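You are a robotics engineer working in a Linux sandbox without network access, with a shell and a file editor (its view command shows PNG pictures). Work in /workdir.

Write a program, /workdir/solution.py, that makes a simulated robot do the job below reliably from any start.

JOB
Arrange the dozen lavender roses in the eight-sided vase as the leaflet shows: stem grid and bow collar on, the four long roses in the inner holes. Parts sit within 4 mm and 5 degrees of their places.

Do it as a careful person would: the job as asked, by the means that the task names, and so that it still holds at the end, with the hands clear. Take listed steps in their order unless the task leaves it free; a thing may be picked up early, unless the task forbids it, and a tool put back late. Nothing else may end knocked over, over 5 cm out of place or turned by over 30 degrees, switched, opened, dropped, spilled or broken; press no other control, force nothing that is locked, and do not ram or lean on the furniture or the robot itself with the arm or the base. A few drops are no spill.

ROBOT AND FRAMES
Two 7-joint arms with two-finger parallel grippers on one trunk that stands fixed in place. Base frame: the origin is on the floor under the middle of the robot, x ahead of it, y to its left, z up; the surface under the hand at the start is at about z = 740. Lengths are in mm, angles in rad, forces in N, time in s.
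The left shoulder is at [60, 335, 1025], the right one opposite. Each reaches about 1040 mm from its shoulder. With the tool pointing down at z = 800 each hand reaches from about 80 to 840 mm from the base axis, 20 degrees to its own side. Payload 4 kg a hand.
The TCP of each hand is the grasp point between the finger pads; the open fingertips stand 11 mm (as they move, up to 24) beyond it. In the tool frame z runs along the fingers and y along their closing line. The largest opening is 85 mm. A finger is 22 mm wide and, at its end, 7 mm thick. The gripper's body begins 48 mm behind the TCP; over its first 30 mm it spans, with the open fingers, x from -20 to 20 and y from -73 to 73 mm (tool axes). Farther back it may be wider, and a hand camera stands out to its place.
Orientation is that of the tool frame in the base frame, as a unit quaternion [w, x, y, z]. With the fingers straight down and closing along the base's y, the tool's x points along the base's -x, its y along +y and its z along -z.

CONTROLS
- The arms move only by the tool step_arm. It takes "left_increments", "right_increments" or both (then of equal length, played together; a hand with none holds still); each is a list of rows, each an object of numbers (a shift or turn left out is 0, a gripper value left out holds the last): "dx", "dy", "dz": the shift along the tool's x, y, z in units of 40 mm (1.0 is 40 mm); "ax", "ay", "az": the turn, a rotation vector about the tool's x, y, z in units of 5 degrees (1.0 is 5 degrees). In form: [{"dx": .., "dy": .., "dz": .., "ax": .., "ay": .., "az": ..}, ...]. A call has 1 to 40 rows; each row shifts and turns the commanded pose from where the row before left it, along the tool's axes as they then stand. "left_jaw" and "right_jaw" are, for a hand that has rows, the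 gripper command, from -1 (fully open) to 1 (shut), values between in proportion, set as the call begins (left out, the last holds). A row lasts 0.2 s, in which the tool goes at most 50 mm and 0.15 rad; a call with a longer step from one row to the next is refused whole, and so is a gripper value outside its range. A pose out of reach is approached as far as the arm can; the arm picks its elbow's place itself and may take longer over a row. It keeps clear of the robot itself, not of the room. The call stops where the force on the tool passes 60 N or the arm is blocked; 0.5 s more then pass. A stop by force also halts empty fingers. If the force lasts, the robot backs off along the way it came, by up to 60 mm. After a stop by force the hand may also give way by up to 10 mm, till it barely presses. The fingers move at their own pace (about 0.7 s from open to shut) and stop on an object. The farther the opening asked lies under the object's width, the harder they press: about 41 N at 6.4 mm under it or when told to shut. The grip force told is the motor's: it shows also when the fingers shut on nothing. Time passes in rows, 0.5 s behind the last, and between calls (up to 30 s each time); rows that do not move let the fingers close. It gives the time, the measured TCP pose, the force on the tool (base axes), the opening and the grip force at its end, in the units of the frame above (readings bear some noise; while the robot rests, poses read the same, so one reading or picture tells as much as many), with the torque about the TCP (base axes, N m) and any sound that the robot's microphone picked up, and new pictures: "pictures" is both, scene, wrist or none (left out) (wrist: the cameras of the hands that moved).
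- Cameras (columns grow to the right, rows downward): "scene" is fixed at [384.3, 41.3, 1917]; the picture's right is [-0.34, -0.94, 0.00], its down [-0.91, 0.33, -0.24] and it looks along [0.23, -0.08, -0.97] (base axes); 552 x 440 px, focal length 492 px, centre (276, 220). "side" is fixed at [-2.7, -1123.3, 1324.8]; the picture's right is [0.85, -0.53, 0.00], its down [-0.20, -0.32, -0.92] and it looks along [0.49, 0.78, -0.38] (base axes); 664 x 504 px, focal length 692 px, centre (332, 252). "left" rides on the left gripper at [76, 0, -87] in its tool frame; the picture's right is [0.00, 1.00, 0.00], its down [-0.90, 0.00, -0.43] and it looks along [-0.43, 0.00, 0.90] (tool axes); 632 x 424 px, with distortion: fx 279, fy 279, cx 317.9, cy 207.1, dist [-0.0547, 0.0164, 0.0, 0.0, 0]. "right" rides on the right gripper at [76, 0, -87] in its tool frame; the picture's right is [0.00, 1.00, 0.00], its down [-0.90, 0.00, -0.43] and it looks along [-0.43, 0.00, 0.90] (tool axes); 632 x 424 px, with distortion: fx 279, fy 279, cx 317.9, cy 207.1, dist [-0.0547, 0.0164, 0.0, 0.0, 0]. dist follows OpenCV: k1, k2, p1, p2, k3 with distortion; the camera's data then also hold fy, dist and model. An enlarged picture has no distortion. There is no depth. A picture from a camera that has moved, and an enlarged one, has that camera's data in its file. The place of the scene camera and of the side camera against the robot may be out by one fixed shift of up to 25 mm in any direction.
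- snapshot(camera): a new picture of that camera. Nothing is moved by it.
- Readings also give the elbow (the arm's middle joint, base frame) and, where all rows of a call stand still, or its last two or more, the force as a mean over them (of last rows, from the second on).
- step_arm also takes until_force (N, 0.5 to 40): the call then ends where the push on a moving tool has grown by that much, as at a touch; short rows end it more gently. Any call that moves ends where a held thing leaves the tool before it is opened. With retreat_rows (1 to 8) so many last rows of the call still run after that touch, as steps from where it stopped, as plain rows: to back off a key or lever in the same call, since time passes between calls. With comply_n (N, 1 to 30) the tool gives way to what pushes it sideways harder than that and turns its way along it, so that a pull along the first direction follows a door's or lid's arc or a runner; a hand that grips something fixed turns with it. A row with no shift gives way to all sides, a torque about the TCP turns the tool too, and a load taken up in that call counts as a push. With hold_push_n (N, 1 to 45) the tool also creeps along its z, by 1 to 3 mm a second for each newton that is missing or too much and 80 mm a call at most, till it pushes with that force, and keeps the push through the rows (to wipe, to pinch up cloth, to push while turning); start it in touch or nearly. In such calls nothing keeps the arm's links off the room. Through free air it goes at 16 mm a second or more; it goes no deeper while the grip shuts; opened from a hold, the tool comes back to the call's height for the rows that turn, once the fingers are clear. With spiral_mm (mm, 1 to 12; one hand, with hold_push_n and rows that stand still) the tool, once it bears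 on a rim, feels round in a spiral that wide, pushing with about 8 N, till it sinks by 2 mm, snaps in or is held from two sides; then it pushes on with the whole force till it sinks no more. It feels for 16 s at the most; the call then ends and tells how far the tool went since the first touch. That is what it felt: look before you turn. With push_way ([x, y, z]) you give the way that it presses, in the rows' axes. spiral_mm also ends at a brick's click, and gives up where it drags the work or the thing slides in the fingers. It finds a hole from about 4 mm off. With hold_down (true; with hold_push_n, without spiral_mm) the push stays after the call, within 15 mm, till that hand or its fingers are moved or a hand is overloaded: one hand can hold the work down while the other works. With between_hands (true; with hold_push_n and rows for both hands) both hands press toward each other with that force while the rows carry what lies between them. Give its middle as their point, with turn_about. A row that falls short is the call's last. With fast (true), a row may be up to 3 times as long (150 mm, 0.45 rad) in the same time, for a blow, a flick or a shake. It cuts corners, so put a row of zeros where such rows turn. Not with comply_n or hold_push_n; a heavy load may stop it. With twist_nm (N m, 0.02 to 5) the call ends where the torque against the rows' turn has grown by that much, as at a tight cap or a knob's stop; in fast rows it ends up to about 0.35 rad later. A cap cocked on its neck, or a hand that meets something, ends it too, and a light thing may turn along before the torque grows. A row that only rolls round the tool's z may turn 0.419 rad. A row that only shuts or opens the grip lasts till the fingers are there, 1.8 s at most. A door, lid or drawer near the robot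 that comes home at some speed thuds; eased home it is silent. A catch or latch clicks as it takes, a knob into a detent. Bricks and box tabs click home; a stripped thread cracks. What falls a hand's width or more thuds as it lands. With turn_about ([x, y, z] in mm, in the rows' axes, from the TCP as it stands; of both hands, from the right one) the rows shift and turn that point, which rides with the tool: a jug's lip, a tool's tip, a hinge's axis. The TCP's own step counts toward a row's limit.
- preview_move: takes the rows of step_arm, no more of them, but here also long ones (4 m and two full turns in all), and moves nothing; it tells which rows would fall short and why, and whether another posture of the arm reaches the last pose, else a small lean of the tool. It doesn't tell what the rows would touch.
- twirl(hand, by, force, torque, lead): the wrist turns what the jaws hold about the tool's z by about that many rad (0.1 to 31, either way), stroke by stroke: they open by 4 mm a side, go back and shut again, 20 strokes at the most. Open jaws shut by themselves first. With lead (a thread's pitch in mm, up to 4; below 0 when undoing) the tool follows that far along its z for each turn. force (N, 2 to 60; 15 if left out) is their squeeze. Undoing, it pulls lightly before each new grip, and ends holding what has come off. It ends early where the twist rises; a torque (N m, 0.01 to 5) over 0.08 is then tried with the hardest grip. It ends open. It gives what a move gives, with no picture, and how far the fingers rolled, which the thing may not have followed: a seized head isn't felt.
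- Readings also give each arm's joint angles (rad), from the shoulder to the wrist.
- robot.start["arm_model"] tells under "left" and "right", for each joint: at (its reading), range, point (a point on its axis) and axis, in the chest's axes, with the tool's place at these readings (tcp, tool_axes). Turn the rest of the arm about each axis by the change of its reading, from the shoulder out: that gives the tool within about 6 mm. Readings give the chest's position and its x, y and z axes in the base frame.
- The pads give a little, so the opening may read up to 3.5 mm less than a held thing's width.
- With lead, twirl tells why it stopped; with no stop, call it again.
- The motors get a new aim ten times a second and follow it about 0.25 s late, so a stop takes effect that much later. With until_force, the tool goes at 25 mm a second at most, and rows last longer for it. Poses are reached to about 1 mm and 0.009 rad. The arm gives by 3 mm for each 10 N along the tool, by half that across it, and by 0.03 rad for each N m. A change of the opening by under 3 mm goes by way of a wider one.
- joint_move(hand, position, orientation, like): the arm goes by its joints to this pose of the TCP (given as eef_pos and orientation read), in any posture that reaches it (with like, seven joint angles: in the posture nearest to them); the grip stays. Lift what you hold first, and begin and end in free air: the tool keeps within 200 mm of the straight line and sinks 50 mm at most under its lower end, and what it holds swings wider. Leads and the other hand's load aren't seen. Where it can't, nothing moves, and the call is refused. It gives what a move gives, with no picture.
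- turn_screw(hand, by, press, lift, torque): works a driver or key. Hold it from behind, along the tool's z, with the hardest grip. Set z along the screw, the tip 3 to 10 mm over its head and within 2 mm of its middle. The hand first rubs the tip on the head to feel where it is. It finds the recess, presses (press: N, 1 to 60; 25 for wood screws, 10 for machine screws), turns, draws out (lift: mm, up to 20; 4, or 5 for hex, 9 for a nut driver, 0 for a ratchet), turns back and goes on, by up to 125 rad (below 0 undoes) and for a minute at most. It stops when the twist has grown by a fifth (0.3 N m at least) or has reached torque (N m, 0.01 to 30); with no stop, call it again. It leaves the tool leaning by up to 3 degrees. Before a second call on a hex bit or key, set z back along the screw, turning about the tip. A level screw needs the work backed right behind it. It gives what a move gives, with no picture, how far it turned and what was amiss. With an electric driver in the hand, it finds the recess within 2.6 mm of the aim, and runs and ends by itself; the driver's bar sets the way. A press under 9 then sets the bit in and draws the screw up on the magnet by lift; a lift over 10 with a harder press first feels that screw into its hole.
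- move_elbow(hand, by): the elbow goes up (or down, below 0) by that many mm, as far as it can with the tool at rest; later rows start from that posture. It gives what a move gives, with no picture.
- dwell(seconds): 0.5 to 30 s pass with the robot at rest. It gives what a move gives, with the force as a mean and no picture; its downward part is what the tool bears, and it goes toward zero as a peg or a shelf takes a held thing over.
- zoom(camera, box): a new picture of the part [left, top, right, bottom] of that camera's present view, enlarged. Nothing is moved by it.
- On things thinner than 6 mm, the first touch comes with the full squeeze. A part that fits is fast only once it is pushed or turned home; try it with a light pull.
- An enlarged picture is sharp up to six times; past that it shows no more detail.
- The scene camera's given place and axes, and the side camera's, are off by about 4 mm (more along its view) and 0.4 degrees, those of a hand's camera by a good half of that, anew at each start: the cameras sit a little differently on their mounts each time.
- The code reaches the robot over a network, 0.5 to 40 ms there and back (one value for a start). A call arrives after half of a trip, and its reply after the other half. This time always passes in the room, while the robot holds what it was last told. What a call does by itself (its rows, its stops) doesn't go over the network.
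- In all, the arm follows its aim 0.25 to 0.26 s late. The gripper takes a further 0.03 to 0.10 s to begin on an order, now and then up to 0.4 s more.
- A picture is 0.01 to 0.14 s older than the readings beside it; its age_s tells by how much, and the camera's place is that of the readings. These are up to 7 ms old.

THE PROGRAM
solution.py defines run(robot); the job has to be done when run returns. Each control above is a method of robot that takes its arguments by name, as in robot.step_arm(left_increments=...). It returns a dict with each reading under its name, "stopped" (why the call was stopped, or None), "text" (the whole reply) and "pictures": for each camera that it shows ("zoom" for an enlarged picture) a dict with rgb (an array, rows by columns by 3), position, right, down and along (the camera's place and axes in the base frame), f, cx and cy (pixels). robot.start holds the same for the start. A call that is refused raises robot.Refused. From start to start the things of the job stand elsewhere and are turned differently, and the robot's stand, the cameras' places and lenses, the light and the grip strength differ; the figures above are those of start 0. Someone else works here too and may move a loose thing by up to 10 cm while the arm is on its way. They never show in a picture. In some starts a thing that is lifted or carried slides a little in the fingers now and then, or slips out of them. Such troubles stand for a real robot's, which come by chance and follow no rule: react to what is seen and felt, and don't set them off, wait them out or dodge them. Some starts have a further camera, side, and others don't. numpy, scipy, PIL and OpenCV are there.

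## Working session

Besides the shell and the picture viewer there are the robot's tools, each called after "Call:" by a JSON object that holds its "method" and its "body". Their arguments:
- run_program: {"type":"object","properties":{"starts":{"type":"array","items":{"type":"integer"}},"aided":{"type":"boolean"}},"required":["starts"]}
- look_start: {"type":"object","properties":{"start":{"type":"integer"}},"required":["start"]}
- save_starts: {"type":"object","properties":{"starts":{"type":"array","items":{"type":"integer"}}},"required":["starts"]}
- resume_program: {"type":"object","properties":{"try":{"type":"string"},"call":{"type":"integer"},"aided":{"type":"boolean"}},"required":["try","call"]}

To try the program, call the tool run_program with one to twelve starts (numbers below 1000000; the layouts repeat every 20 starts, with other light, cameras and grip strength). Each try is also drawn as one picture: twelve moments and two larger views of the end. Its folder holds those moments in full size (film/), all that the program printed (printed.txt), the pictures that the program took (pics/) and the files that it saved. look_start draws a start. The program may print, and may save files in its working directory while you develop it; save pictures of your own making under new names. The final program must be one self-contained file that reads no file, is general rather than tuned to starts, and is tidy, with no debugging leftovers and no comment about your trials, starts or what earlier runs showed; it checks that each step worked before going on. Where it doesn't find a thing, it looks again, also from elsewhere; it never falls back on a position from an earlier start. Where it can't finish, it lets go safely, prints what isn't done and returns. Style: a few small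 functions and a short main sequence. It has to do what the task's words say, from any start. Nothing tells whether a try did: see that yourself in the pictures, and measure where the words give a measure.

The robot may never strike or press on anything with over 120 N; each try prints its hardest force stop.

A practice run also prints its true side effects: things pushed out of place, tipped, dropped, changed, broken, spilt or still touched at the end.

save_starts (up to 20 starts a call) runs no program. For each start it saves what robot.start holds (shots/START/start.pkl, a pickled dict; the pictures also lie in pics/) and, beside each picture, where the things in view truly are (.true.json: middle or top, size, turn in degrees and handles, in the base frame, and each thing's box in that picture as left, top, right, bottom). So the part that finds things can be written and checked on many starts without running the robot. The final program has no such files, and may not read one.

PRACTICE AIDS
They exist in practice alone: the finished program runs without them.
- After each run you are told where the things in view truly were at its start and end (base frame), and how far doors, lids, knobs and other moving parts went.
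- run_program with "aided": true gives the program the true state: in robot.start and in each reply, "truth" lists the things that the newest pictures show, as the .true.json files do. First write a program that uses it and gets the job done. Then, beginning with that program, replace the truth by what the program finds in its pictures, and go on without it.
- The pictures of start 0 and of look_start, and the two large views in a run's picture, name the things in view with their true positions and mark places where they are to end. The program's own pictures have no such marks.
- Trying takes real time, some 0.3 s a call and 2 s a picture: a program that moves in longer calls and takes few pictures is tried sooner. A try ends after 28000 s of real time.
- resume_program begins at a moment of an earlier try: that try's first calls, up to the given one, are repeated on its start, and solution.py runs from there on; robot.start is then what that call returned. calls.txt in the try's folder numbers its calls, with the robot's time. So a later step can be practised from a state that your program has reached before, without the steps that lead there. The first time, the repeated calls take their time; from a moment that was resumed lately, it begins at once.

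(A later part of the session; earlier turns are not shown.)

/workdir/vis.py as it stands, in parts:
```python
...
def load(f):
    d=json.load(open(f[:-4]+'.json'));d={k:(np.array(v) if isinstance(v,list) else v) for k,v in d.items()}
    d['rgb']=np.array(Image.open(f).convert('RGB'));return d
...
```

```bash
cd /workdir && cat src/e_job.py
```

```text
# ---------------------------------------------------------------- the work cell

# Upright cylinders (x, y, radius, bottom, top) to keep out of. The room's are given from the vase.
TRUNK = [[60, 330, 55, 0, 980], [60, -330, 55, 0, 980], [-20, 0, 45, 0, 2500]]
ROOM = np.array([[9520, 0, 9000, 0, 2500]]                                            # wall and sill
                + [[470, y, 110, 0, 1030] for y in range(-140, 200, 80)]              # leaflet
                + [[x, 660, 110, 0, 1030] for x in range(-230, 130, 80)], float)      # neighbouring leaflet
VASE_BODY = np.array([[0, 0, 62, 0, 120], [0, 0, 72, 120, 180], [0, 0, 84, 180, 235]])
DEPTH = 187.0                   # from a hole's mouth to the floor of the vase


class Cell:
    """The robot, and what is known of the arrangement so far."""

    def __init__(self, robot):
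        self.robot, self.state = robot, robot.start
        self.arms = {1: Arm(self, "left"), -1: Arm(self, "right")}
        between_hands = np.mean([place(arm.pose) for arm in self.arms.values()], 0)
        between_hands[2] = TABLE + VASE.height
        self.crown = VASE       # what shows at the top of the vase; top is its pose
        self.top = max((match_part(arm.lens, VASE, between_hands, 350) for arm in self.arms.values()),
                       key=lambda entry: entry[0])[1]
        self.middle = np.r_[place(self.top)[:2], TABLE]
        self.planted = set()
        self.setbacks = 0       # in the present step

    def lead_arm(self, side=None):
        """The arm that holds something, else that of the side; with no side, they take turns as setbacks mount."""
        arm = self.arms[side or (1 if self.setbacks % 4 < 2 else -1)]
        return arm.other if arm.other.holding() else arm

    def stem_in(self, hole):
        """The pose of a rose that stands in this hole."""
        return self.top @ HOLES[hole][1] @ frame(-DEPTH * Z, Z, X)

    def posts(self):
        vase = VASE_BODY + np.r_[place(self.top)[:2], 0, TABLE, TABLE]
        roses = [carry_balls(self.stem_in(hole), rose_balls(HOLES[hole][0], DEPTH + 20)) for hole in self.planted]
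        return np.vstack([vase, TRUNK, ROOM + np.r_[self.middle[:2], 0, 0, 0], *map(posts_around, roses)])


def aim_camera(arm, target, heading, tilt, distance):
    """Point the hand's camera at the target, about along that heading and that far tilted from straight down."""
    swings = [swing for swing in range(-180, 180, 20) if abs(swing) * tilt <= 1500]
    arm.travel([(abs(swing) * tilt / 1000 + abs(tip) / 8 + abs(back) / 40,
                 [shift(target) @ turn(Z, heading + swing) @ turn(Y, -tilt - tip) @ DOWN @ turn(Z, 90)
                  @ shift(-(distance + back) * Z) @ inverse(CAMERA)])
                for swing, tip, back in product(swings, (0, 8, -8), (0, 40, -40))])
    if arm.reading("gripper_width") < 80 and not arm.holding():
        arm.jaws(85)


def park(arm):
    """Take the hand out of the other one's way."""
    spot = arm.cell.middle + [-60, arm.side * 440, 370]
    if norm(place(arm.pose) - spot) > 100:
        arm.travel([(abs(yaw) / 90 + ahead / 80, [shift(spot + ahead * X) @ turn(Z, arm.side * (yaw - 90)) @ DOWN])
                    for yaw, ahead in product((0, 45, -45, 90, -90), (0, 80))])


def overviews(arm, spots):
    """Pictures from above these spots of the table, given from its middle."""
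    for x, y in spots:
        try:
            aim_camera(arm, arm.cell.middle + [x, y * arm.side, 0], 0, 0, 480)
        except Setback:
            continue
        yield arm.look()


def measure_part(arm, part, rough):
    """Look closely at a part that is about at this pose, and give its exact pose."""
    aim_camera(arm, place(rough), -50 * arm.side, 50 if arm.cell.planted else 0, 280)
    pose, share = see_part(arm.look(place(rough)), part, rough)
    if share < 0.45:
        raise Setback(f"the {part.name} is not where it should be")
    return pose


def sightings(arm, part):
    """Matches of the part in ever more pictures of the table."""
    def match(view):
        return match_part(view, part, arm.cell.middle + part.height * Z, 450)

    at_once = [match(arm.look()), match(View(arm.cell.robot.snapshot(camera="scene")["pictures"]["scene"]))]
    yield from sorted(at_once, key=lambda entry: -entry[0])
    yield from map(match, overviews(arm, [(0, -50), (250, 0), (50, 250), (50, -300)]))


def seek_part(arm, part, last_seen=()):
    """Search for a part, first where it was last seen, and measure it."""
    park(arm.other)
    for rough in chain(last_seen, (pose for score, pose in sightings(arm, part) if score > 0.25)):
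        with suppress(Setback):
            return measure_part(arm, part, rough)
    raise Setback(f"the {part.name} is not to be found")


def calibrate(cell):
    """From views of the grid, find how the hands' cameras sit and make the arms' readings agree."""
    found = []
    for arm in (cell.arms[-1], cell.arms[1]):
        grid, views = seek_part(arm, GRID), []
        for heading, tilt, distance in ((-20, 35, 190), (20, 20, 180), (85, 15, 380), (135, 25, 230), (85, 60, 260)):
            aim_camera(arm, place(grid), -heading * arm.side, tilt, distance)
            views.append(arm.look(place(grid), 95))
        mount, grid, miss = fit_mount(views, [see_part(view, GRID, grid, ANYHOW)[0] for view in views])
        found.append(place(grid))
        if miss > 2 or norm(found[-1] - found[0]) > 6:
            raise Setback("the views of the grid disagree")
        arm.mount = mount
        arm.bias = np.r_[found[0][:2], TABLE + GRID.height] - found[-1]


def locate_vase(arm):
    cell = arm.cell
    cell.top = nearest_turn(seek_part(arm, cell.crown, [cell.top]), cell.crown.period, X, bearing(cell.top[:, 0]))


def stand_watch(arm):
    """Put the hand's camera where it sees the top of the vase and what the other hand brings there."""
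    aim_camera(arm, place(arm.cell.top) + [-42, -156 * arm.side, 106], -38 * arm.side, 66, 330)


def check_vase(arm):
    """From its watch, the hand makes sure of the vase's place. Gives the pose that it sees the top in."""
    cell = arm.cell
    seen, share = see_part(arm.look(place(cell.top), 70), cell.crown, cell.top)
    if share < 0.3 or not close_to(seen, cell.top, 7, 5):
        locate_vase(arm)
        raise Setback("the vase has been moved")
    return seen


def take(arm, grasp, over, opening, width):
    """Come down on a grasp, shut the jaws on something about that wide and lift it. Gives the pose it gripped in."""
    blocked = arm.glide(grasp, 25, touch=5) and place(arm.pose)[2] > place(grasp)[2] + 4
    if blocked or abs(arm.jaws(0) - width) > 3:
        arm.jaws(opening)
        arm.glide(over)
        raise Setback("the grasp missed")
    arm.source = [over, arm.pose]
    arm.glide(above(grasp, 30), 40)
    arm.glide(over)
    return arm.source[1]


def put_back(arm, offset=0 * Y):
    """Lay the held thing down where it came from, or that far from there."""
    width = arm.reading("gripper_width")
    over, grasp = arm.travel([(0, [shift(offset) @ pose for pose in arm.source])])
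    arm.glide(grasp, 25, touch=5)
    arm.release(width + 12)
    arm.glide(over)


def check_hold(arm, name):
    if not arm.holding():
        raise Setback(f"the {name} slipped out")


# ---------------------------------------------------------------- grid and collar

# Each grasp: its cost and its pose in the part's frame. On the rim, the camera had best be over the bow.
KNOB_GRASPS = [(0, shift((FINGERTIP + 3) * Z) @ turn(Z, yaw) @ DOWN) for yaw in range(0, 360, 15)]
RIM_GRASPS = [(abs(abs(angle) - 60) / 30 + ((angle > 0) == flip) + abs(tilt) / 8,
               turn(Z, angle) @ shift([0, 73, -12]) @ turn(Y, tilt) @ shift(FINGERTIP * Z) @ turn(Z, 180 * flip) @ DOWN)
              for angle, flip, tilt in product(np.arange(-127.5, 130, 15), (False, True), (0, 20, -20))]
RING = np.c_[circle(60, 12, (0, 0, -18))[:, 0], [32] * 12]      # balls that cover either part


def pick_part(arm, part, pose, seat, grasps, width):
    """Lift the part by a grasp that also serves at its seat."""
    choices = [(cost + later, [above(pose @ grasp, 120), pose @ grasp]) for cost, grasp in grasps
               for later, _ in arm.postures_for([above(seat @ grasp, 110)], arm.cell.posts())[:1]]
    over, grasp = arm.travel(choices)
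    arm.jaws(width + 12)
    arm.glide(above(grasp, 45))
    seen, share = fit_part([arm.look()], part, pose, SHIFTED, (6, 4, 3))
    if share < 0.25 or not close_to(seen, pose, 4, 1):
        arm.glide(over)
        raise Setback(f"the {part.name} has been moved")
    arm.hold(inverse(take(arm, grasp, over, width + 12, width)) @ pose, RING)


def measure_held_part(arm, part):
    """Let both hands' cameras tell how the part sits in the fingers."""
    check_hold(arm, part.name)
    expected, views = arm.held, [arm.look(), arm.other.look(place(arm.pose @ arm.held))]
    slides = [shift(arm.random.normal([0, 0, 12], [3, 0, 3])) @ turn(Y, pivot) @ shift(-12 * Z)
              for pivot in range(-42, 43)]
    pose, share = max((fit_part(views[:1], part, arm.pose @ slide @ expected, ANYHOW, (20, 12, 7, 5, 4))
                       for slide in slides), key=lambda fit: fit[1])
    if share < 0.35:
        put_back(arm)
        raise Setback(f"the {part.name} sat badly in the fingers")
    pose = nearest_turn(pose, part.period, X, bearing((arm.pose @ expected)[:, 0]))
    arm.hold(inverse(arm.pose) @ fit_part(views, part, pose, ANYHOW)[0], RING)
    if not close_to(arm.held, expected, 30, 7):
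        raise Setback(f"the {part.name} has turned in the fingers")


def set_down(arm, part, seat, stop, opening):
    """Lower the held part onto its seat and let go, at a touch or that high over it."""
    aim_camera(arm.other, place(seat), 80 * arm.side, 58, 390)
    check_hold(arm, part.name)
    arm.travel([(0, [above(seat, height) @ inverse(arm.held) for height in (100, 50)])])
    check_vase(arm.other)
    measure_held_part(arm, part)
    with suppress(Setback):         # what slips out here drops onto the seat
        arm.glide(above(seat, 60) @ inverse(arm.held))
        arm.feed([above(seat, height) for height in (45, 30, 18, stop)], 6)
    arm.release(opening)
    arm.glide(above(arm.aim, 80))


def fit_grid(cell):
    def seat_for(grid):
        return nearest_turn(above(cell.top, MOUTHS.height - VASE.height), 45, X, bearing(grid[:, 0]))

    arm = cell.lead_arm()
    if not arm.holding():
        locate_vase(arm)
        grid = seek_part(arm, GRID)
        pick_part(arm, GRID, grid, seat_for(grid), KNOB_GRASPS, 17)
    seat = seat_for(arm.source[1] @ arm.held)
    set_down(arm, GRID, seat, -4, 45)
    grid = seek_part(arm, replace(GRID, height=MOUTHS.height), [seat])
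    if abs(place(grid)[2] - TABLE - MOUTHS.height) > 3:
        pick_part(arm, GRID, grid, seat, KNOB_GRASPS, 17)
        raise Setback("the stem grid sat askew")
    cell.top, cell.crown = grid, MOUTHS


def turn_collar(arm, collar, seat):
    """Turn the seated collar toward its place, with the fingertips against one end of the bow."""
    angle = np.clip(bearing((inverse(collar) @ seat)[:, 0]), -20, 20)
    start, end = (collar @ turn(Z, by) @ shift([-47 * np.sign(angle), -88, FINGERTIP - 14])
                  for by in (-8 * np.sign(angle), angle))
    over, start, end = arm.travel([(0, [pose @ turn(Z, yaw) @ DOWN for pose in (above(start, 100), start, end)])
                                   for yaw in (0, 180)])
    arm.jaws(0)
    if not arm.glide(start, 25, touch=5):
        arm.glide(end, 10, touch=5)
        arm.glide(start)
    arm.glide(over)


def fit_collar(cell):
    arm = cell.lead_arm()
    for _ in range(5):
        seat = nearest_turn(above(cell.top, 2.5), 90, -Y, 180)
        if arm.holding():
            set_down(arm, COLLAR, seat, 4, 26)
            locate_vase(arm)
            continue
        collar = seek_part(arm, COLLAR, [seat])
        if close_to(collar, seat, 3.5, 3):
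            return
        if close_to(collar, seat, 6, 180):
            turn_collar(arm, collar, seat)
        else:
            pick_part(arm, COLLAR, collar, seat, RIM_GRASPS, 14.5)
    raise Setback("the bow collar sits askew")


# ---------------------------------------------------------------- planting roses

ASIDE, HOVER = 160.0, 35.0      # a stem's end comes to its hole from this far out, this high over it
LEAST_REACH = DEPTH + 50        # a stem must reach this far out of the fingers


def stem_grasp(rose, along, roll):
    """A grasp from above, that far from the cut end, with the fingertips just clear of the table."""
    point = carry(rose.pose, along * X)
    depth = np.clip(point[2] - TABLE - 2.5 - 0.3 * abs(roll), 4, 13)
    return frame(point, rose.pose[:3, 0], -Z) @ turn(X, roll) @ shift((depth - FINGERTIP) * Z)


def grasp_options(arm, roses, length):
    """The ways to take a rose of this length: (cost, rose, distance from its cut end, roll of the hand)."""
    best = 385 if length == LONG else 305
    for rose in roses:
        if rose.length != length:
            continue
        aside = (carry(rose.pose, best * X) - place(arm.cell.top))[1] * arm.side
        askew = abs(rose.pose[1, 0])                        # such a one would lie on top of the others
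        for along in np.r_[best, length - LEAFY - 18:120:-35]:
            gap = min([other.gap(carry(rose.pose, along * X)) for other in roses if other is not rose] + [24])
            cost = abs(aside) / 100 + 9 * (aside < 0) - 5 * askew + (24 - gap) / 2 + abs(along - best) / 40
            for roll in (0, 12, -12, 24, -24):
                yield cost + abs(roll) / 10 + 9 * (along < LEAST_REACH), rose, along, roll


def seek_rose(arm, length):
    """Search the table for a rose of this length and go over it. Gives the rose and how to take it."""
    cell = arm.cell
    aim_camera(arm, cell.middle + [80, 320 * arm.side, 0], 90 * arm.side, 20, 470)
    for view in chain([arm.look()], overviews(arm, [(0, 280), (250, 280), (80, 480), (-230, 80), (280, 50)])):
        options = list(grasp_options(arm, find_roses(view, cell.middle), length))
        choices = [(cost, [behind(stem_grasp(*how), back) for back in (120, 60, 0)]) for cost, *how in options]
        if choices:
            stand_watch(arm.other)
            chosen = arm.travel(choices)
            return next(option[1:] for option, choice in zip(options, choices) if choice[1] is chosen)
        park(arm.other)
    raise Setback("a rose is not to be found")


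def pick_rose(arm, length):
    """Lift a rose of this length by its stem."""
    rose, along, roll = seek_rose(arm, length)
    over = arm.aim
    arm.jaws(19)
    arm.glide(behind(over, -70))
    stem = trace_stem(arm.look(), rose.pose @ shift((along - 120) * X), 150, 4)
    if stem is None:
        arm.glide(over)
        raise Setback("the rose has been moved")
    rose = Rose(length, stem @ shift(carry(inverse(stem), place(rose.pose))[0] * X))
    grasp = stem_grasp(rose, along, roll)
    arm.glide(behind(grasp, 30))
    held = inverse(take(arm, grasp, over, 19, 6.3)) @ rose.pose
    arm.hold(frame(place(held) * [1, 0, 1], held[:3, 0] * [1, 0, 1], -Z), rose_balls(length))
    if along < LEAST_REACH:
        put_back(arm, 100 * arm.side * Y)
        raise Setback("the rose lay too near the vase")


def measure_rose(arm, length):
    """Let the other hand's camera tell how the rose sits in the fingers."""
    check_hold(arm, "rose")
    expected, reach = arm.held, -place(arm.held)[0]
    plane = arm.pose @ expected @ turn(X, 90)
    stem = trace_stem(arm.other.look(carry(plane, 110 * X), 180), plane, reach, 25)
    if stem is None or abs(norm(place(stem) - place(arm.pose)) - reach) > 30:
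        put_back(arm)
        raise Setback("the rose sat badly in the fingers")
    arm.hold(inverse(arm.pose) @ stem @ turn(X, -90), rose_balls(length))
    if not close_to(arm.held, expected, 60, 7):
        raise Setback("the rose has turned in the fingers")


def feed_stem(arm, bore):
    """Feed the hovering stem down the x axis of a bore. Tells whether it reached the floor; else it hovers again."""
    def shows(start):
        return stem_shows(arm.other.look(carry(bore, 40 * X), 80), bore, start)

    if not shows(HOVER + 10):
        return False
    try:
        touched = arm.feed([bore @ shift(height * X) for height in (20, 6, -20, -DEPTH - 25)], 4.5)
    except Setback:
        touched = False
    if touched and place(inverse(bore) @ arm.pose @ arm.held)[0] < 20 - DEPTH or not arm.holding():
        return True
    arm.glide(bore @ shift(HOVER * X) @ inverse(arm.held), 50)
    return False


def insert_rose(arm, hole):
    """Bring the held rose over its hole, stand it in the vase and let go."""
    cell, (length, mouth) = arm.cell, HOLES[hole]

    def stem(height, out):
        return frame(carry(cell.top @ mouth, height * Z), (cell.top @ mouth)[:3, 2], out)

    choices = []
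    for heading in arm.side * np.arange(55, 140, 7):
        out = carry(turn(Z, heading), X)
        poses = [stem(height, out) @ inverse(arm.held) for height in np.linspace(HOVER, -DEPTH, 5)]
        cost = abs(wrap(heading - bearing((cell.top @ mouth)[:, 0]))) / 40
        choices.append((cost, [shift(ASIDE * out) @ poses[0]] + poses))
    outside, hover = arm.travel(choices)[:2]
    out = unit(place(outside) - place(hover))
    cell.top = check_vase(arm.other)
    measure_rose(arm, length)
    arm.glide(stem(HOVER, out) @ inverse(arm.held))
    if not feed_stem(arm, stem(0, out)):
        arm.glide(shift(ASIDE * out + 15 * Z) @ arm.aim)
        raise Setback("the stem did not go down its hole")
    arm.release(18)
    cell.planted.add(hole)
    arm.glide(shift(ASIDE * out) @ arm.aim)


def plant_rose(cell, hole):
    arm = cell.lead_arm(side_of(cell, hole))
    if arm.holding() or hole in cell.planted:
        stand_watch(arm.other)
    else:
        pick_rose(arm, HOLES[hole][0])
    if hole not in cell.planted:
        insert_rose(arm, hole)
    if not stem_shows(arm.other.look(place(cell.top) + 30 * Z, 80), cell.stem_in(hole), DEPTH + 20):
        check_vase(arm.other)
        cell.planted.remove(hole)
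        raise Setback("the rose does not stand in its hole")


def side_of(cell, hole):
    return 1 if wrap(bearing((cell.top @ HOLES[hole][1])[:3, 0]) + 5) > 0 else -1


def planting_order(cell):
    """Long roses first; on each side first the holes that the hand must reach past their neighbours."""
    def rank(hole):
        length, mouth = HOLES[hole]
        ahead, aside = (cell.top @ mouth)[:2, 0]
        return -length, side_of(cell, hole) * (-1 if length == LONG else 1), abs(aside) - 0.2 * ahead
    return sorted(range(len(HOLES)), key=rank)


# ---------------------------------------------------------------- the job

def persist(step, cell, *details):
    """Try a step till it works out."""
    name = step.__name__.replace("_", " ")
    for cell.setbacks in range(12):
        try:
            return step(cell, *details)
        except (Setback, cell.robot.Refused) as setback:
            print(f"{name}: {setback}")
    raise Setback(name)


def withdraw(cell):
    """Lay down what is still held, and take the hands clear."""
    for arm in sorted(cell.arms.values(), key=Arm.holding):
        if arm.holding():
            put_back(arm)
        park(arm)


def run(robot):
    cell = Cell(robot)
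    try:
        persist(calibrate, cell)
        persist(fit_grid, cell)
        persist(fit_collar, cell)
        for hole in planting_order(cell):
            persist(plant_rose, cell, hole)
    except Setback as step:
        print(f"Not done: '{step}' and what follows it; {len(cell.planted)} of {len(HOLES)} roses are in the vase.")
    with suppress(Setback):
        persist(withdraw, cell)
```

```bash
cd /workdir; cat dev_end.py; cat dv.py; cat ed.py; cat log.sh brief.sh; ls runs | tail -20
```

```text
"""deviation of every part's middle from its place, in the vase's frame"""
import sys,re,glob,numpy as np
def things(d):
    t=[l for l in open(d+'/printed.txt') if l.startswith('END')]
    return [(n.strip(),*map(float,v)) for n,*v in re.findall(r'(eight|stem |bow c|long |short)\((-?\d+),(-?\d+),(-?\d+) y(-?\d+) t(\d+)',t[0])] if t else []
def mk(v,g,c,L,S): return [('eight',*v[:2],840,v[2],0),('stem',*g[:2],938,g[2],0),('bow c',*c[:2],933,c[2],0)]+[('long',*p,1109,0,0) for p in zip(L[::2],L[1::2])]+[('short',*p,1007,0,0) for p in zip(S[::2],S[1::2])]
def report(name,T):
    one=lambda n:[t for t in T if t[0]==n][0]
    v,g,c=one('eight'),one('stem'),one('bow c'); yaw=-67.5 if v[4] in(-67,-68) else v[4]; out={}
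    rel=lambda t,a:complex(t[1]-v[1],t[2]-v[2])*np.exp(-1j*np.radians(yaw+a))
    for t in T:
        if t[0] in('long','short') and t[3]>900:
            L=t[0]=='long'; per,off,r=(90,45,33.8) if L else (45,22.5,57.9)
            z=rel(t,90+off); k=round(np.degrees(np.angle(z))/per); out[k%4 if L else 4+k%8]=abs(z*np.exp(-1j*np.radians(k*per))-r)
    print(name.ljust(12),'grid %.1f %+.1fdeg  collar %.1f %+.1fdeg '%(abs(rel(g,0)),g[4]-yaw,abs(rel(c,0)+6.5j),c[4]-yaw),'long',*['%.1f'%out[k] for k in sorted(out) if k<4],' short',*['%.1f'%out[k] for k in sorted(out) if k>3])
if __name__=='__main__':
    for d in sorted(glob.glob('runs/%s*'%(sys.argv+['0'])[1])):
        T=things(d)
        if sum(t[3]>1000 for t in T)>3 and T[0][0]=='eight': report(d[5:],T)
from lib import *
from vis import load
import pickle,glob
from PIL import Image
np.set_printoptions(precision=2,suppress=True,linewidth=200)
def f(v): return None if v is None else f"<{place(v)} {np.round(Rotation.from_matrix(v[:3, :3]).as_euler('ZYX', degrees=True), 2)}>"
def state(run): return pickle.load(open(sorted(glob.glob(f'runs/{run}*/state*.pkl'))[-1],'rb'))
def view(run,i,side,st=None):
    st=st or state(run); p=load(glob.glob(f'runs/{run}*/pics/{i:03d}_*.png')[0]); v=View(p,*st['arms'][side][:2]) if side else View(p); v.rgb=p['rgb']; return v
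def draw(v,*sets,scale=1):
    im=cv2.resize(v.rgb,None,fx=scale,fy=scale,interpolation=cv2.INTER_CUBIC)
    for P,c in zip(sets,[(255,255,0),(255,0,0),(0,255,255)]):
        for u in (v.pixels(P)+.5)*scale-.5:
            if 0<=u[0]<im.shape[1]-1 and 0<=u[1]<im.shape[0]-1: im[int(u[1]):int(u[1])+2,int(u[0]):int(u[0])+2]=c
    return im
def save(ims,cols=2,name='/tmp/m.png'):
    h=max(i.shape[0] for i in ims);w=max(i.shape[1] for i in ims);o=np.zeros((-(-len(ims)//cols)*h,cols*w,3),np.uint8)
    for k,i in enumerate(ims): o[k//cols*h:k//cols*h+i.shape[0],k%cols*w:k%cols*w+i.shape[1]]=i
    Image.fromarray(o).save(name)
def sub(path,a,b):
    s=open(path).read(); assert s.count(a)==1,(a,s.count(a)); open(path,'w').write(s.replace(a,b))
def between(path,a,b,new):
    s=open(path).read(); i=s.index(a); j=s.index(b,i) if b else len(s); open(path,'w').write(s[:i]+new+s[j:])
H,A,V,R,J,D=['src/%s.py'%n for n in 'a_head b_arm c_vision d_roses e_job z_dev'.split()]
#!/bin/bash
grep -v -e '^$' -e '^\.\.\.' -e '^  *\(File\|~\)' -e 'vase 350' /workdir/runs/$1*/printed.txt | cut -c1-${2:-200}
#!/bin/bash
# brief.sh NNN : setbacks, stops and sounds of each start of a run
for d in /workdir/runs/$1*; do echo "## $(basename $d)"; awk '/^=====/{s=$4} /!!!!!|JAM|WIDTH|STOP|heard|REFUSED|GAVE|Error|askew|ot done/{print "["s"] "$0} /^mounts/{print "   "$(NF-3),$(NF-2),$(NF-1),$NF}' $d/printed.txt | cut -c1-150 | uniq -c; tail -1 $d/calls.txt; done
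019_start1
020_start1
021_start0
021_start1
022_start1
023_start1
024_start1
025_start0
025_start12
025_start3
026_start3
027_start4
028_start23
028_start44
028_start71
029_start10
029_start11
029_start3
029_start8
029_start9
```

```bash
cd /workdir && cat sim.py; cat /tmp/track.py; python3 dev_end.py 02
```

```text
"""kinematic dry run with fake vision: python3 sim.py first last [seed]"""
import os; os.environ['OMP_NUM_THREADS']=os.environ['OPENBLAS_NUM_THREADS']='1'
import sys,json,time,traceback,numpy as np,lib,cv2
cv2.setNumThreads(1)
from lib import *
from mock import Mock
np.set_printoptions(precision=2,suppress=True,linewidth=200)
def truth(n): return json.load(open(f'shots/{n}/pics/000_scene.true.json'))['things']
class World(Mock):
    def __init__(s,n,seed):
        Mock.__init__(s,n); T=truth(n); r=np.random.default_rng([seed,n]); s.cell=None
        v=[t for t in T if 'vase' in t['name']][0]; s.v=np.r_[v['centre'][:2],0.]
        s.P={'vase':shift(s.v+940*Z)@turn(Z,v['yaw']),'stem grid':shift(s.v+[-158,0,782])@turn(Z,-68),'bow collar':shift(s.v+[180,0,770.4])@turn(Z,90)}
        s.R=[Rose(SHORT,shift(s.v+[-232,y*k,743.5])@turn(Y,-2.5)) for y in(118,178,238,328) for k in(1,-1)]+[Rose(LONG,shift(s.v+[496,y*k,743.5])@turn(Z,180)@turn(Y,-1.8)) for y in(283,372) for k in(1,-1)]
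        if seed:
            for k,sg in(('stem grid',-1),('bow collar',1)): s.P[k]=shift([sg*r.uniform(0,50),r.uniform(-45,45),0])@s.P[k]@turn(Z,r.normal(0,8))
            s.P['vase']=shift(np.r_[r.uniform(-25,25,2)*[1.4,2],0])@s.P['vase']@turn(Z,r.uniform(-22,22)*.2)
            for R in s.R:
                if r.random()<.3: R.pose=shift(np.r_[r.uniform(-90,90),r.uniform(-25,25),0])@R.pose
        s.hold={'left':None,'right':None}
    def step_arm(s,**k):
        st=Mock.step_arm(s,**k); st['stopped']=None
        for h in s.hold:
            if h+'_jaw' in k:
                arm=s.cell.arms[1 if h=='left' else -1]; w=(1-k[h+'_jaw'])*42.5; p=place(arm.pose)
                if w<1 and not s.hold[h]:
                    c=[(norm(p-place(s.P['stem grid'])-27*Z),'stem grid',17),(abs(norm(p-place(s.P['bow collar']))-73),'bow collar',14.3)]+[(norm(carry(inverse(R.pose),p)[1:])-20,i,6.2) for i,R in enumerate(s.R)]
                    d,o,ww=min(c,key=lambda e:e[0])
                    if d<10: w=ww; s.hold[h]=(o,inverse(arm.pose)@s.get(o))
                elif s.hold[h]: s.sync(); s.hold[h]=None
                st[h+'_gripper_width']=w
            if h+'_increments' in k and 'until_force' in k and s.hold[h] and isinstance(s.hold[h][0],int):
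                s.sync()
                if place(s.R[s.hold[h][0]].pose)[2]<762: st['stopped']='as was asked'
        return st
    def joint_move(s,**k): s.st['stopped']=None; return Mock.joint_move(s,**k)
    def get(s,o): return s.P[o] if isinstance(o,str) else s.R[o].pose
    def sync(s):
        s.cell.state=s.st
        for h,e in s.hold.items():
            if e:
                p=s.cell.arms[1 if h=='left' else -1].pose@e[1]
                if isinstance(e[0],str): s.P[e[0]]=p
                else: s.R[e[0]].pose=p
    def part(s,part):
        s.sync(); n='stem grid' if part is MOUTHS else part.name; p=s.P[n].copy()
        if n!='vase' and p[2,3]>900 and not any(e and e[0]==n for e in s.hold.values()): p[2,3]=946 if n=='stem grid' else 948.5; s.P[n]=p
        return p
class FV:
    def __init__(s,pose): s.pose=s.given=pose
def dry(a,hook=None):
    n,seed=a; W=World(n,seed); lib.match_part=match_part; c=W.cell=lib.Cell(W); log=[]
    lib.Arm.look=lambda self,*a,**k: FV(self.pose@CAMERA)
    lib.match_part=lambda v,part,near,span:(.7,W.part(part))
    lib.see_part=lambda v,part,rough,*a:(W.part(part) if part is COLLAR else nearest_turn(W.part(part),part.period,X,bearing(rough[:,0])),.9*(norm(place(rough)-place(W.part(part)))<70))
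    lib.fit_part=lambda v,part,rough,*a:lib.see_part(v,part,rough)
    lib.fit_mount=lambda v,g:(np.eye(4),g[0],0)
    lib.find_roses=lambda v,m:[R for R in W.R if abs(R.pose[2,0])<.3]
    lib.trace_stem=lambda v,plane,*a:plane
    lib.stem_shows=lambda *a:True; lib.print=lambda t:t.startswith('Not') and log.append(t)
    if hook: hook(W,c)
    t0=time.process_time()
    P=lib.persist; I=[0]
    def persist(step,c,*a):
        def g(c,*a):
            try: return step(c,*a)
            except Setback as e:
                log.append(f"{I[0]}:{str(e)[4:30]}@"+'>'.join(f.name for f in traceback.extract_tb(e.__traceback__)[-3:-1])); raise
        P(g,c,*a); I[0]+=1
    lib.persist=persist; lib.Cell=lambda r:c
    try: lib.run(W)
    except Setback: log.append('GAVE UP')
    return f"{n}/{seed} {W.v[:2]} t={W.st['time']} cpu={time.process_time()-t0:.0f} "+' | '.join(f'{e} x{log.count(e)}' for e in dict.fromkeys(log))
if __name__=='__main__':
    from multiprocessing import Pool
    with Pool(maxtasksperchild=1) as p:
        for r in p.imap(dry,[(int(n),int(s)) for s in sys.argv[2].split(',') for n in sys.argv[1].split(',')]): print(r,flush=True)

_ga = _Spy.__getattr__
def _devs(o):
    c = _G.get('cell')
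    if c is None or c.crown is VASE: return {}
    out = {}
    for t in o.get('truth') or []:
        if 'vase' in t['name']: _G['vase'] = t
        if 'grid' in t['name']: out['g'] = (*t['centre'][:2], t['yaw'])
    v = _G.get('vase')
    for t in o.get('truth') or []:
        if v and t['name'].startswith('long') and 1105 < t['centre'][2] < 1112:
            z = complex(*np.subtract(t['centre'], v['centre'])[:2]) * np.exp(-1j * np.radians(v['yaw'] + .5 + 135))
            if abs(z) < 50:
                k = round(np.degrees(np.angle(z)) / 90); z = z * 1j ** -k - 33.8
                out[k % 4] = (round(float(z.real), 1), round(float(z.imag), 1), t['tilt'])
    return out
def _g2(s, n):
    f = _ga(s, n)
    def g(**k):
        o = f(**k); L = _G.setdefault('devs', {})
        new = {h: d for h, d in _devs(o).items() if L.get(h) != d}
        if new: print('      DEV', s.n, n, [a for a in k if a != 'like'][-1], new, o['left_eef_pos'], o['right_eef_pos']); L.update(new)
        return o
    return g
_Spy.__getattr__ = _g2
022_start1   grid 1.0 -1.0deg  collar 2.1 -1.0deg  long 1.5 5.9 3.9 2.4  short 0.9 1.2 0.2 2.7 2.2 2.8 2.9 1.9
025_start0   grid 1.4 +0.5deg  collar 0.5 -0.5deg  long 4.4 0.2 4.8 6.1  short 1.1 1.0 0.1 2.0 2.3 3.7 3.2 2.1
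025_start12  grid 1.0 +0.5deg  collar 1.1 -0.5deg  long 3.2 3.0 2.6 4.8  short 2.3 1.5 1.1 0.1 1.4 2.3 3.1 2.3
029_start10  grid 1.0 +0.5deg  collar 3.7 +1.5deg  long 2.3 5.6 1.8 2.8  short 0.1 0.1 2.2 1.5 2.1 2.3 1.5 1.1
029_start11  grid 1.0 -1.0deg  collar 1.9 -1.0deg  long 3.1 5.5 4.2 1.0  short 1.3 1.3 2.7 2.8 2.1 1.5 0.7 0.5
029_start8   grid 2.0 -0.5deg  collar 4.3 +0.5deg  long 2.7 3.5 2.6 4.8  short 3.1 2.3 1.4 0.9 2.2 2.3 2.3 3.3
```

View /workdir/start0/pics/000_side.png

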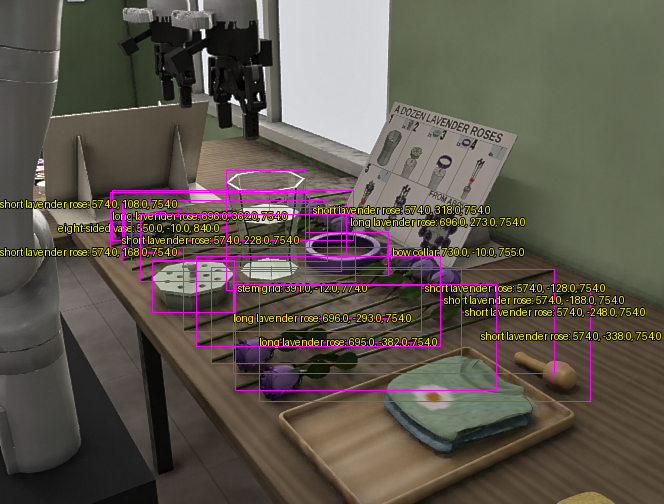

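```bash
cd /workdir && ls runs/029_start10 runs/029_start10/film; ls runs/029_start10/pics | tail -30; ./log.sh 029_start10 220 | tail -70
```

```text
runs/029_start10:
calls.txt
film
film.png
pics
printed.txt
solution.py
state00_0.pkl
state01_45.pkl
state02_92.pkl
state03_145.pkl
state04_173.pkl
state05_202.pkl
state06_233.pkl
state07_261.pkl
state08_291.pkl
state09_321.pkl
state10_351.pkl
state11_380.pkl
state12_412.pkl
state13_442.pkl
state14_472.pkl
state15_508.pkl

runs/029_start10/film:
00_0s.png
01_40s.png
02_72s.png
03_127s.png
04_180s.png
05_246s.png
06_346s.png
07_476s.png
08_625s.png
09_781s.png
10_915s.png
11_991s.png
496_left.json
496_left.png
502_left.json
502_left.png
513_zoom.json
513_zoom.png
514_zoom.json
514_zoom.png
516_zoom.json
516_zoom.png
523_zoom.json
523_zoom.png
527_left.json
527_left.png
532_left.json
532_left.png
541_left.json
541_left.png
550_zoom.json
550_zoom.png
551_zoom.json
551_zoom.png
553_zoom.json
553_zoom.png
561_zoom.json
561_zoom.png
571_side.json
571_side.png
572_scene.json
572_scene.png
752/397 take left 19 6.30 -> <[574.6 226.9 768.4] [  -0.2   -2.5 -180. ]>
      TRUE short(518,230,873 y-2 t87)
763/402 see_part  grid on the vase -> (<[500.1 -11.8 946.1] [23.2  0.   0. ]> 0.77)
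      TRUE short(628,144,1234 y-104 t8)
763/403 held <[-301.4   -0.    12. ] [  0.    0.1 180. ]>
766/405 stem_shows  45.00 -> True
      TRUE short(589,-11,1230 y-104 t8)
    767/406 glide touch False [ 597.7    0.1 1264.1] left [ 1.1 -0.2 -0. ] F [-0.6 -0.4  0.3] w 6.2
    768/407 glide touch False [ 595.5    0.8 1250.7] left [1.1 0.1 0.5] F [ 0.7 -0.1 -0.1] w 6.2
    770/408 glide touch False [ 590.9    1.1 1224.7] left [0.2 0.4 0.6] F [ 0.5 -0.4 -1. ] w 6.2
    778/409 glide touch True [ 567.5    0.9 1056. ] left [ 3.1  0.7 22.2] F [-0.1  0.6  0.8] w 6.2
781/411 insert_rose left 11 -> None
      TRUE short(559,-10,1007 y-104 t9)
781/412 stem_shows  207.00 -> True
===== 781/412 step 12 plant_rose (4) <[500.1 -11.8 946.1] [23.2  0.   0. ]>
      DEV 414 joint_move orientation {0: (-1.9, 1.3, 3)} [578.4, 220.3, 1088.4] [311.2, 28.3, 1169.9]
797/419 seek_rose left 499.00 -> (Rose499<[270.  168.  743.5] [-0.1 -2.5  0. ]> 305.00 0)
    802/424 glide touch False [574.  167.7 767.3] left [-0.2  0.8 -0.7] F [ 0.9 -0.1 -0.6] w 19.8
806/427 take left 19 6.30 -> <[574.9 167.2 767.8] [   0.    -2.4 -180. ]>
      TRUE short(517,169,875 y0 t88)
817/432 see_part  grid on the vase -> (<[500.1 -11.8 946.1] [23.2  0.   0. ]> 0.76)
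      TRUE short(581,211,1234 y-97 t8)
817/433 held <[-301.7    0.    10.6] [  0.    0.1 180. ]>
820/435 stem_shows  45.00 -> True
      TRUE short(562,51,1231 y-97 t8)
    821/436 glide touch False [ 566.9   65.4 1264. ] left [0.1 0.3 0.3] F [ 0.6  0.9 -0.3] w 6.0
    822/437 glide touch False [ 565.8   64.  1250.5] left [-0.2  0.6  0.9] F [ 0.4  0.2 -0.3] w 6.0
    824/438 glide touch False [ 563.5   60.1 1223.4] left [-0.1 -0.6  0.1] F [-0.3  0.1  0.1] w 6.0
    832/439 glide touch True [ 547.5   44.1 1056.1] left [ 2.3  2.  22.5] F [-0.2 -0.6  0.6] w 6.0
835/441 insert_rose left 4 -> None
      TRUE short(541,31,1007 y-97 t9)
835/442 stem_shows  207.00 -> True
===== 835/442 step 13 plant_rose (6) <[500.1 -11.8 946.1] [23.2  0.   0. ]>
850/449 seek_rose left 499.00 -> (Rose499<[266.6 314.4 743.4] [ 0.7 -2.6  0. ]> 305.00 0)
    856/454 glide touch False [570.9 317.1 767.4] left [ 0.   0.3 -0.5] F [-0.5 -0.3 -1.3] w 18.6
860/457 take left 19 6.30 -> <[570.9 317.  767.5] [  0.   -2.6 180. ]>
      TRUE short(520,320,874 y1 t87)
871/462 see_part  grid on the vase -> (<[500.2 -11.7 946.1] [23.1  0.   0. ]> 0.76)
      TRUE short(436,211,1238 y-91 t8)
871/463 held <[-299.     0.     9.4] [  0.   0. 180.]>
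873/465 stem_shows  45.00 -> True
      TRUE short(435,49,1232 y-91 t8)
    875/466 glide touch False [ 433.4   63.2 1260.8] left [-0.1  0.2 -0.4] F [ 0.2 -0.3  0. ] w 6.1
    876/467 glide touch False [ 434.2   61.8 1247.2] left [-0.5 -0.5 -0.2] F [-0.3  0.  -0.6] w 6.1
    878/468 glide touch False [ 438.4   60.3 1220.9] left [ 0.8  0.1 -0.8] F [ 0.3 -0.6  0.1] w 6.1
      DEV 469 step_arm until_force {1: (3.3, 4.5, 4)} [453.3, 44.7, 1052.0] [310.2, 29.0, 1169.8]
    886/469 glide touch True [ 454.1   43.3 1051.3] left [-1.7  2.  19.4] F [-0.6  0.   0.5] w 6.1
889/471 insert_rose left 6 -> None
      TRUE short(458,29,1007 y-90 t8)
889/472 stem_shows  207.00 -> True
===== 889/472 step 14 plant_rose (5) <[500.2 -11.7 946.1] [23.1  0.   0. ]>
928/486 seek_rose left 499.00 -> (Rose499<[272.3 107.1 743.3] [ 0.1 -2.6  0. ]> 316.00 -24)
    934/491 glide touch False [587.6 113.5 771.8] left [ 0.2 -0.  -0.5] F [ 0.2 -0.5  0.9] w 18.7
938/494 take left 19 6.30 -> <[587.7 113.5 772.1] [ -0.2  -2.5 156. ]>
      TRUE short(520,158,864 y-1 t87)
946/498 see_part  grid on the vase -> (<[500.3 -11.6 946. ] [23.2  0.   0. ]> 0.74)
      TRUE short(499,238,1232 y-66 t8)
946/499 held <[-314.3   -0.    16.3] [  0.    0.2 180. ]>
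949/501 stem_shows  45.00 -> True
      TRUE short(498,77,1230 y-66 t8)
    950/502 glide touch False [ 499.4   98.8 1274.8] left [ 0.2 -0.  -0.3] F [ 0.5 -0.4 -1. ] w 6.6
    951/503 glide touch False [ 499.7   96.7 1261.7] left [ 0.2 -0.6  0.3] F [ 1.2 -0.5 -0.4] w 6.6
    953/504 glide touch False [ 500.8   94.5 1235.2] left [ 1.2  0.2 -0.1] F [-0.6 -0.5  0. ] w 6.6
    960/505 glide touch True [ 500.5   71.8 1066.8] left [ 1.2  4.2 21.5] F [-0.1 -0.2  0.9] w 6.6
964/507 insert_rose left 5 -> None
      TRUE short(500,48,1007 y-66 t9)
964/508 stem_shows  207.00 -> True
===== 964/508 step 15 withdraw () <[500.3 -11.6 946. ] [23.2  0.   0. ]>
mounts [('left', array([ 0.8, -1.4, -0.7]), '<[ 1.2  1.3 -0.8] [-0.1 -0.1  0.1]>'), ('right', array([ 0. ,  0. , -0.1]), '<[-0.4  0.7  0.6] [ 0.  -0.1  0. ]>')] real 1729 cpu 113
END eight(500,-10,840 y-68 t0) stem (500,-11,938 y-67 t0) bow c(495,-16,933 y-66 t0) long (511,20,1109 y-104 t3) long (464,0,1109 y-83 t4) long (534,-23,1109 y103 t4) long (487,-43,1109 y76 t4) short(458,29,1007 y-90 t8)
```

View /workdir/runs/029_start10/film.png

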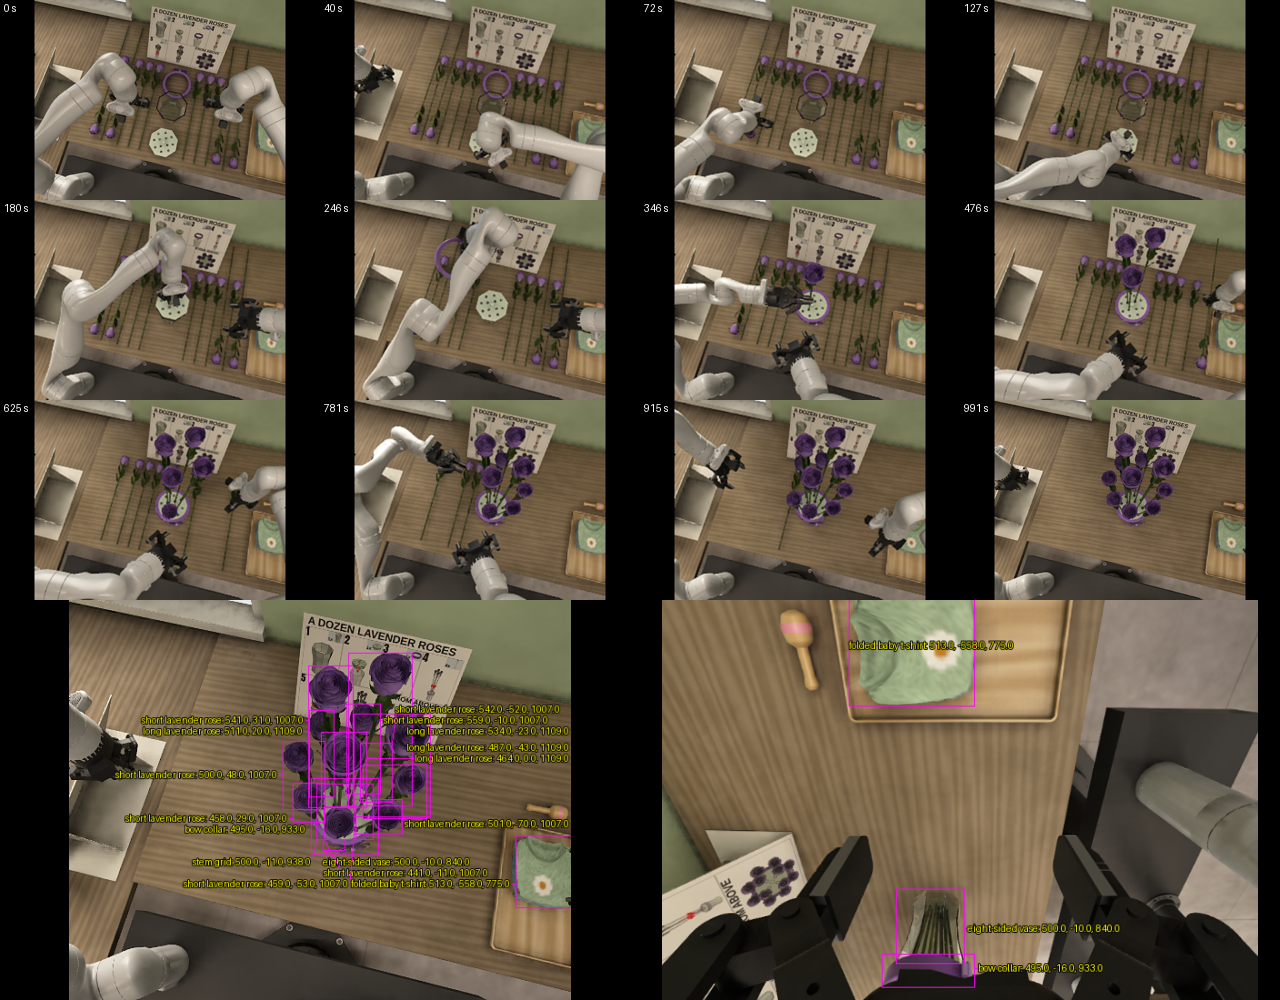

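```bash
cd /workdir && python3 -c "
import json
d=json.load(open('shots/0/pics/000_scene.true.json'))
for k,v in d.items():
    if k!='things': print(k,v)
for t in d['things']: print(t)
" | cut -c1-400; ls start0 start0/pics
```

```text
time_s 0.0
{'name': 'eight-sided vase', 'centre': [550.0, -10.0, 840.0], 'size': [148.0, 148.0, 200.0], 'yaw': -68.0, 'tilt': 0, 'foot_top_z': [740.0, 940.0], 'box': [227, 218, 301, 293]}
{'name': 'stem grid', 'centre': [391.0, -12.0, 774.0], 'size': [150.0, 150.0, 69.0], 'yaw': -70.0, 'tilt': 0, 'foot_top_z': [740.0, 809.0], 'box': [257, 298, 324, 367]}
{'name': 'bow collar', 'centre': [730.0, -10.0, 755.0], 'size': [162.0, 175.0, 31.0], 'yaw': 90.0, 'tilt': 0, 'foot_top_z': [740.0, 771.0], 'box': [209, 162, 275, 234]}
{'name': 'long lavender rose', 'centre': [696.0, 362.0, 754.0], 'size': [50.0, 50.0, 699.0], 'yaw': 180.0, 'tilt': 88, 'foot_top_z': [718.0, 790.0], 'box': [63, 135, 136, 378]}
{'name': 'long lavender rose', 'centre': [696.0, 273.0, 754.0], 'size': [50.0, 50.0, 699.0], 'yaw': 180.0, 'tilt': 88, 'foot_top_z': [718.0, 790.0], 'box': [97, 124, 183, 398]}
{'name': 'long lavender rose', 'centre': [696.0, -293.0, 754.0], 'size': [50.0, 50.0, 699.0], 'yaw': 180.0, 'tilt': 88, 'foot_top_z': [718.0, 790.0], 'box': [304, 57, 421, 310]}
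{'name': 'long lavender rose', 'centre': [695.0, -382.0, 754.0], 'size': [50.0, 50.0, 699.0], 'yaw': 180.0, 'tilt': 88, 'foot_top_z': [718.0, 790.0], 'box': [335, 47, 426, 234]}
{'name': 'short lavender rose', 'centre': [574.0, 318.0, 754.0], 'size': [50.0, 50.0, 499.0], 'yaw': 0.0, 'tilt': 87, 'foot_top_z': [718.0, 790.0], 'box': [91, 205, 161, 413]}
{'name': 'short lavender rose', 'centre': [574.0, 228.0, 754.0], 'size': [50.0, 50.0, 499.0], 'yaw': 0.0, 'tilt': 87, 'foot_top_z': [718.0, 790.0], 'box': [128, 193, 200, 398]}
{'name': 'short lavender rose', 'centre': [574.0, 168.0, 754.0], 'size': [50.0, 50.0, 499.0], 'yaw': 0.0, 'tilt': 87, 'foot_top_z': [718.0, 790.0], 'box': [152, 185, 225, 389]}
{'name': 'short lavender rose', 'centre': [574.0, 108.0, 754.0], 'size': [50.0, 50.0, 499.0], 'yaw': 0.0, 'tilt': 87, 'foot_top_z': [718.0, 790.0], 'box': [175, 177, 251, 379]}
{'name': 'short lavender rose', 'centre': [574.0, -128.0, 754.0], 'size': [50.0, 50.0, 499.0], 'yaw': 0.0, 'tilt': 87, 'foot_top_z': [718.0, 790.0], 'box': [267, 146, 348, 343]}
{'name': 'short lavender rose', 'centre': [574.0, -188.0, 754.0], 'size': [50.0, 50.0, 499.0], 'yaw': 0.0, 'tilt': 87, 'foot_top_z': [718.0, 790.0], 'box': [289, 138, 372, 334]}
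{'name': 'short lavender rose', 'centre': [574.0, -248.0, 754.0], 'size': [50.0, 50.0, 499.0], 'yaw': 0.0, 'tilt': 87, 'foot_top_z': [718.0, 790.0], 'box': [312, 131, 396, 325]}
{'name': 'short lavender rose', 'centre': [574.0, -338.0, 754.0], 'size': [50.0, 50.0, 499.0], 'yaw': 0.0, 'tilt': 87, 'foot_top_z': [718.0, 790.0], 'box': [346, 119, 427, 300]}
start0:
pics

start0/pics:
000_left.json
000_left.png
000_right.json
000_right.png
000_scene.json
000_scene.png
000_side.json
000_side.png
```

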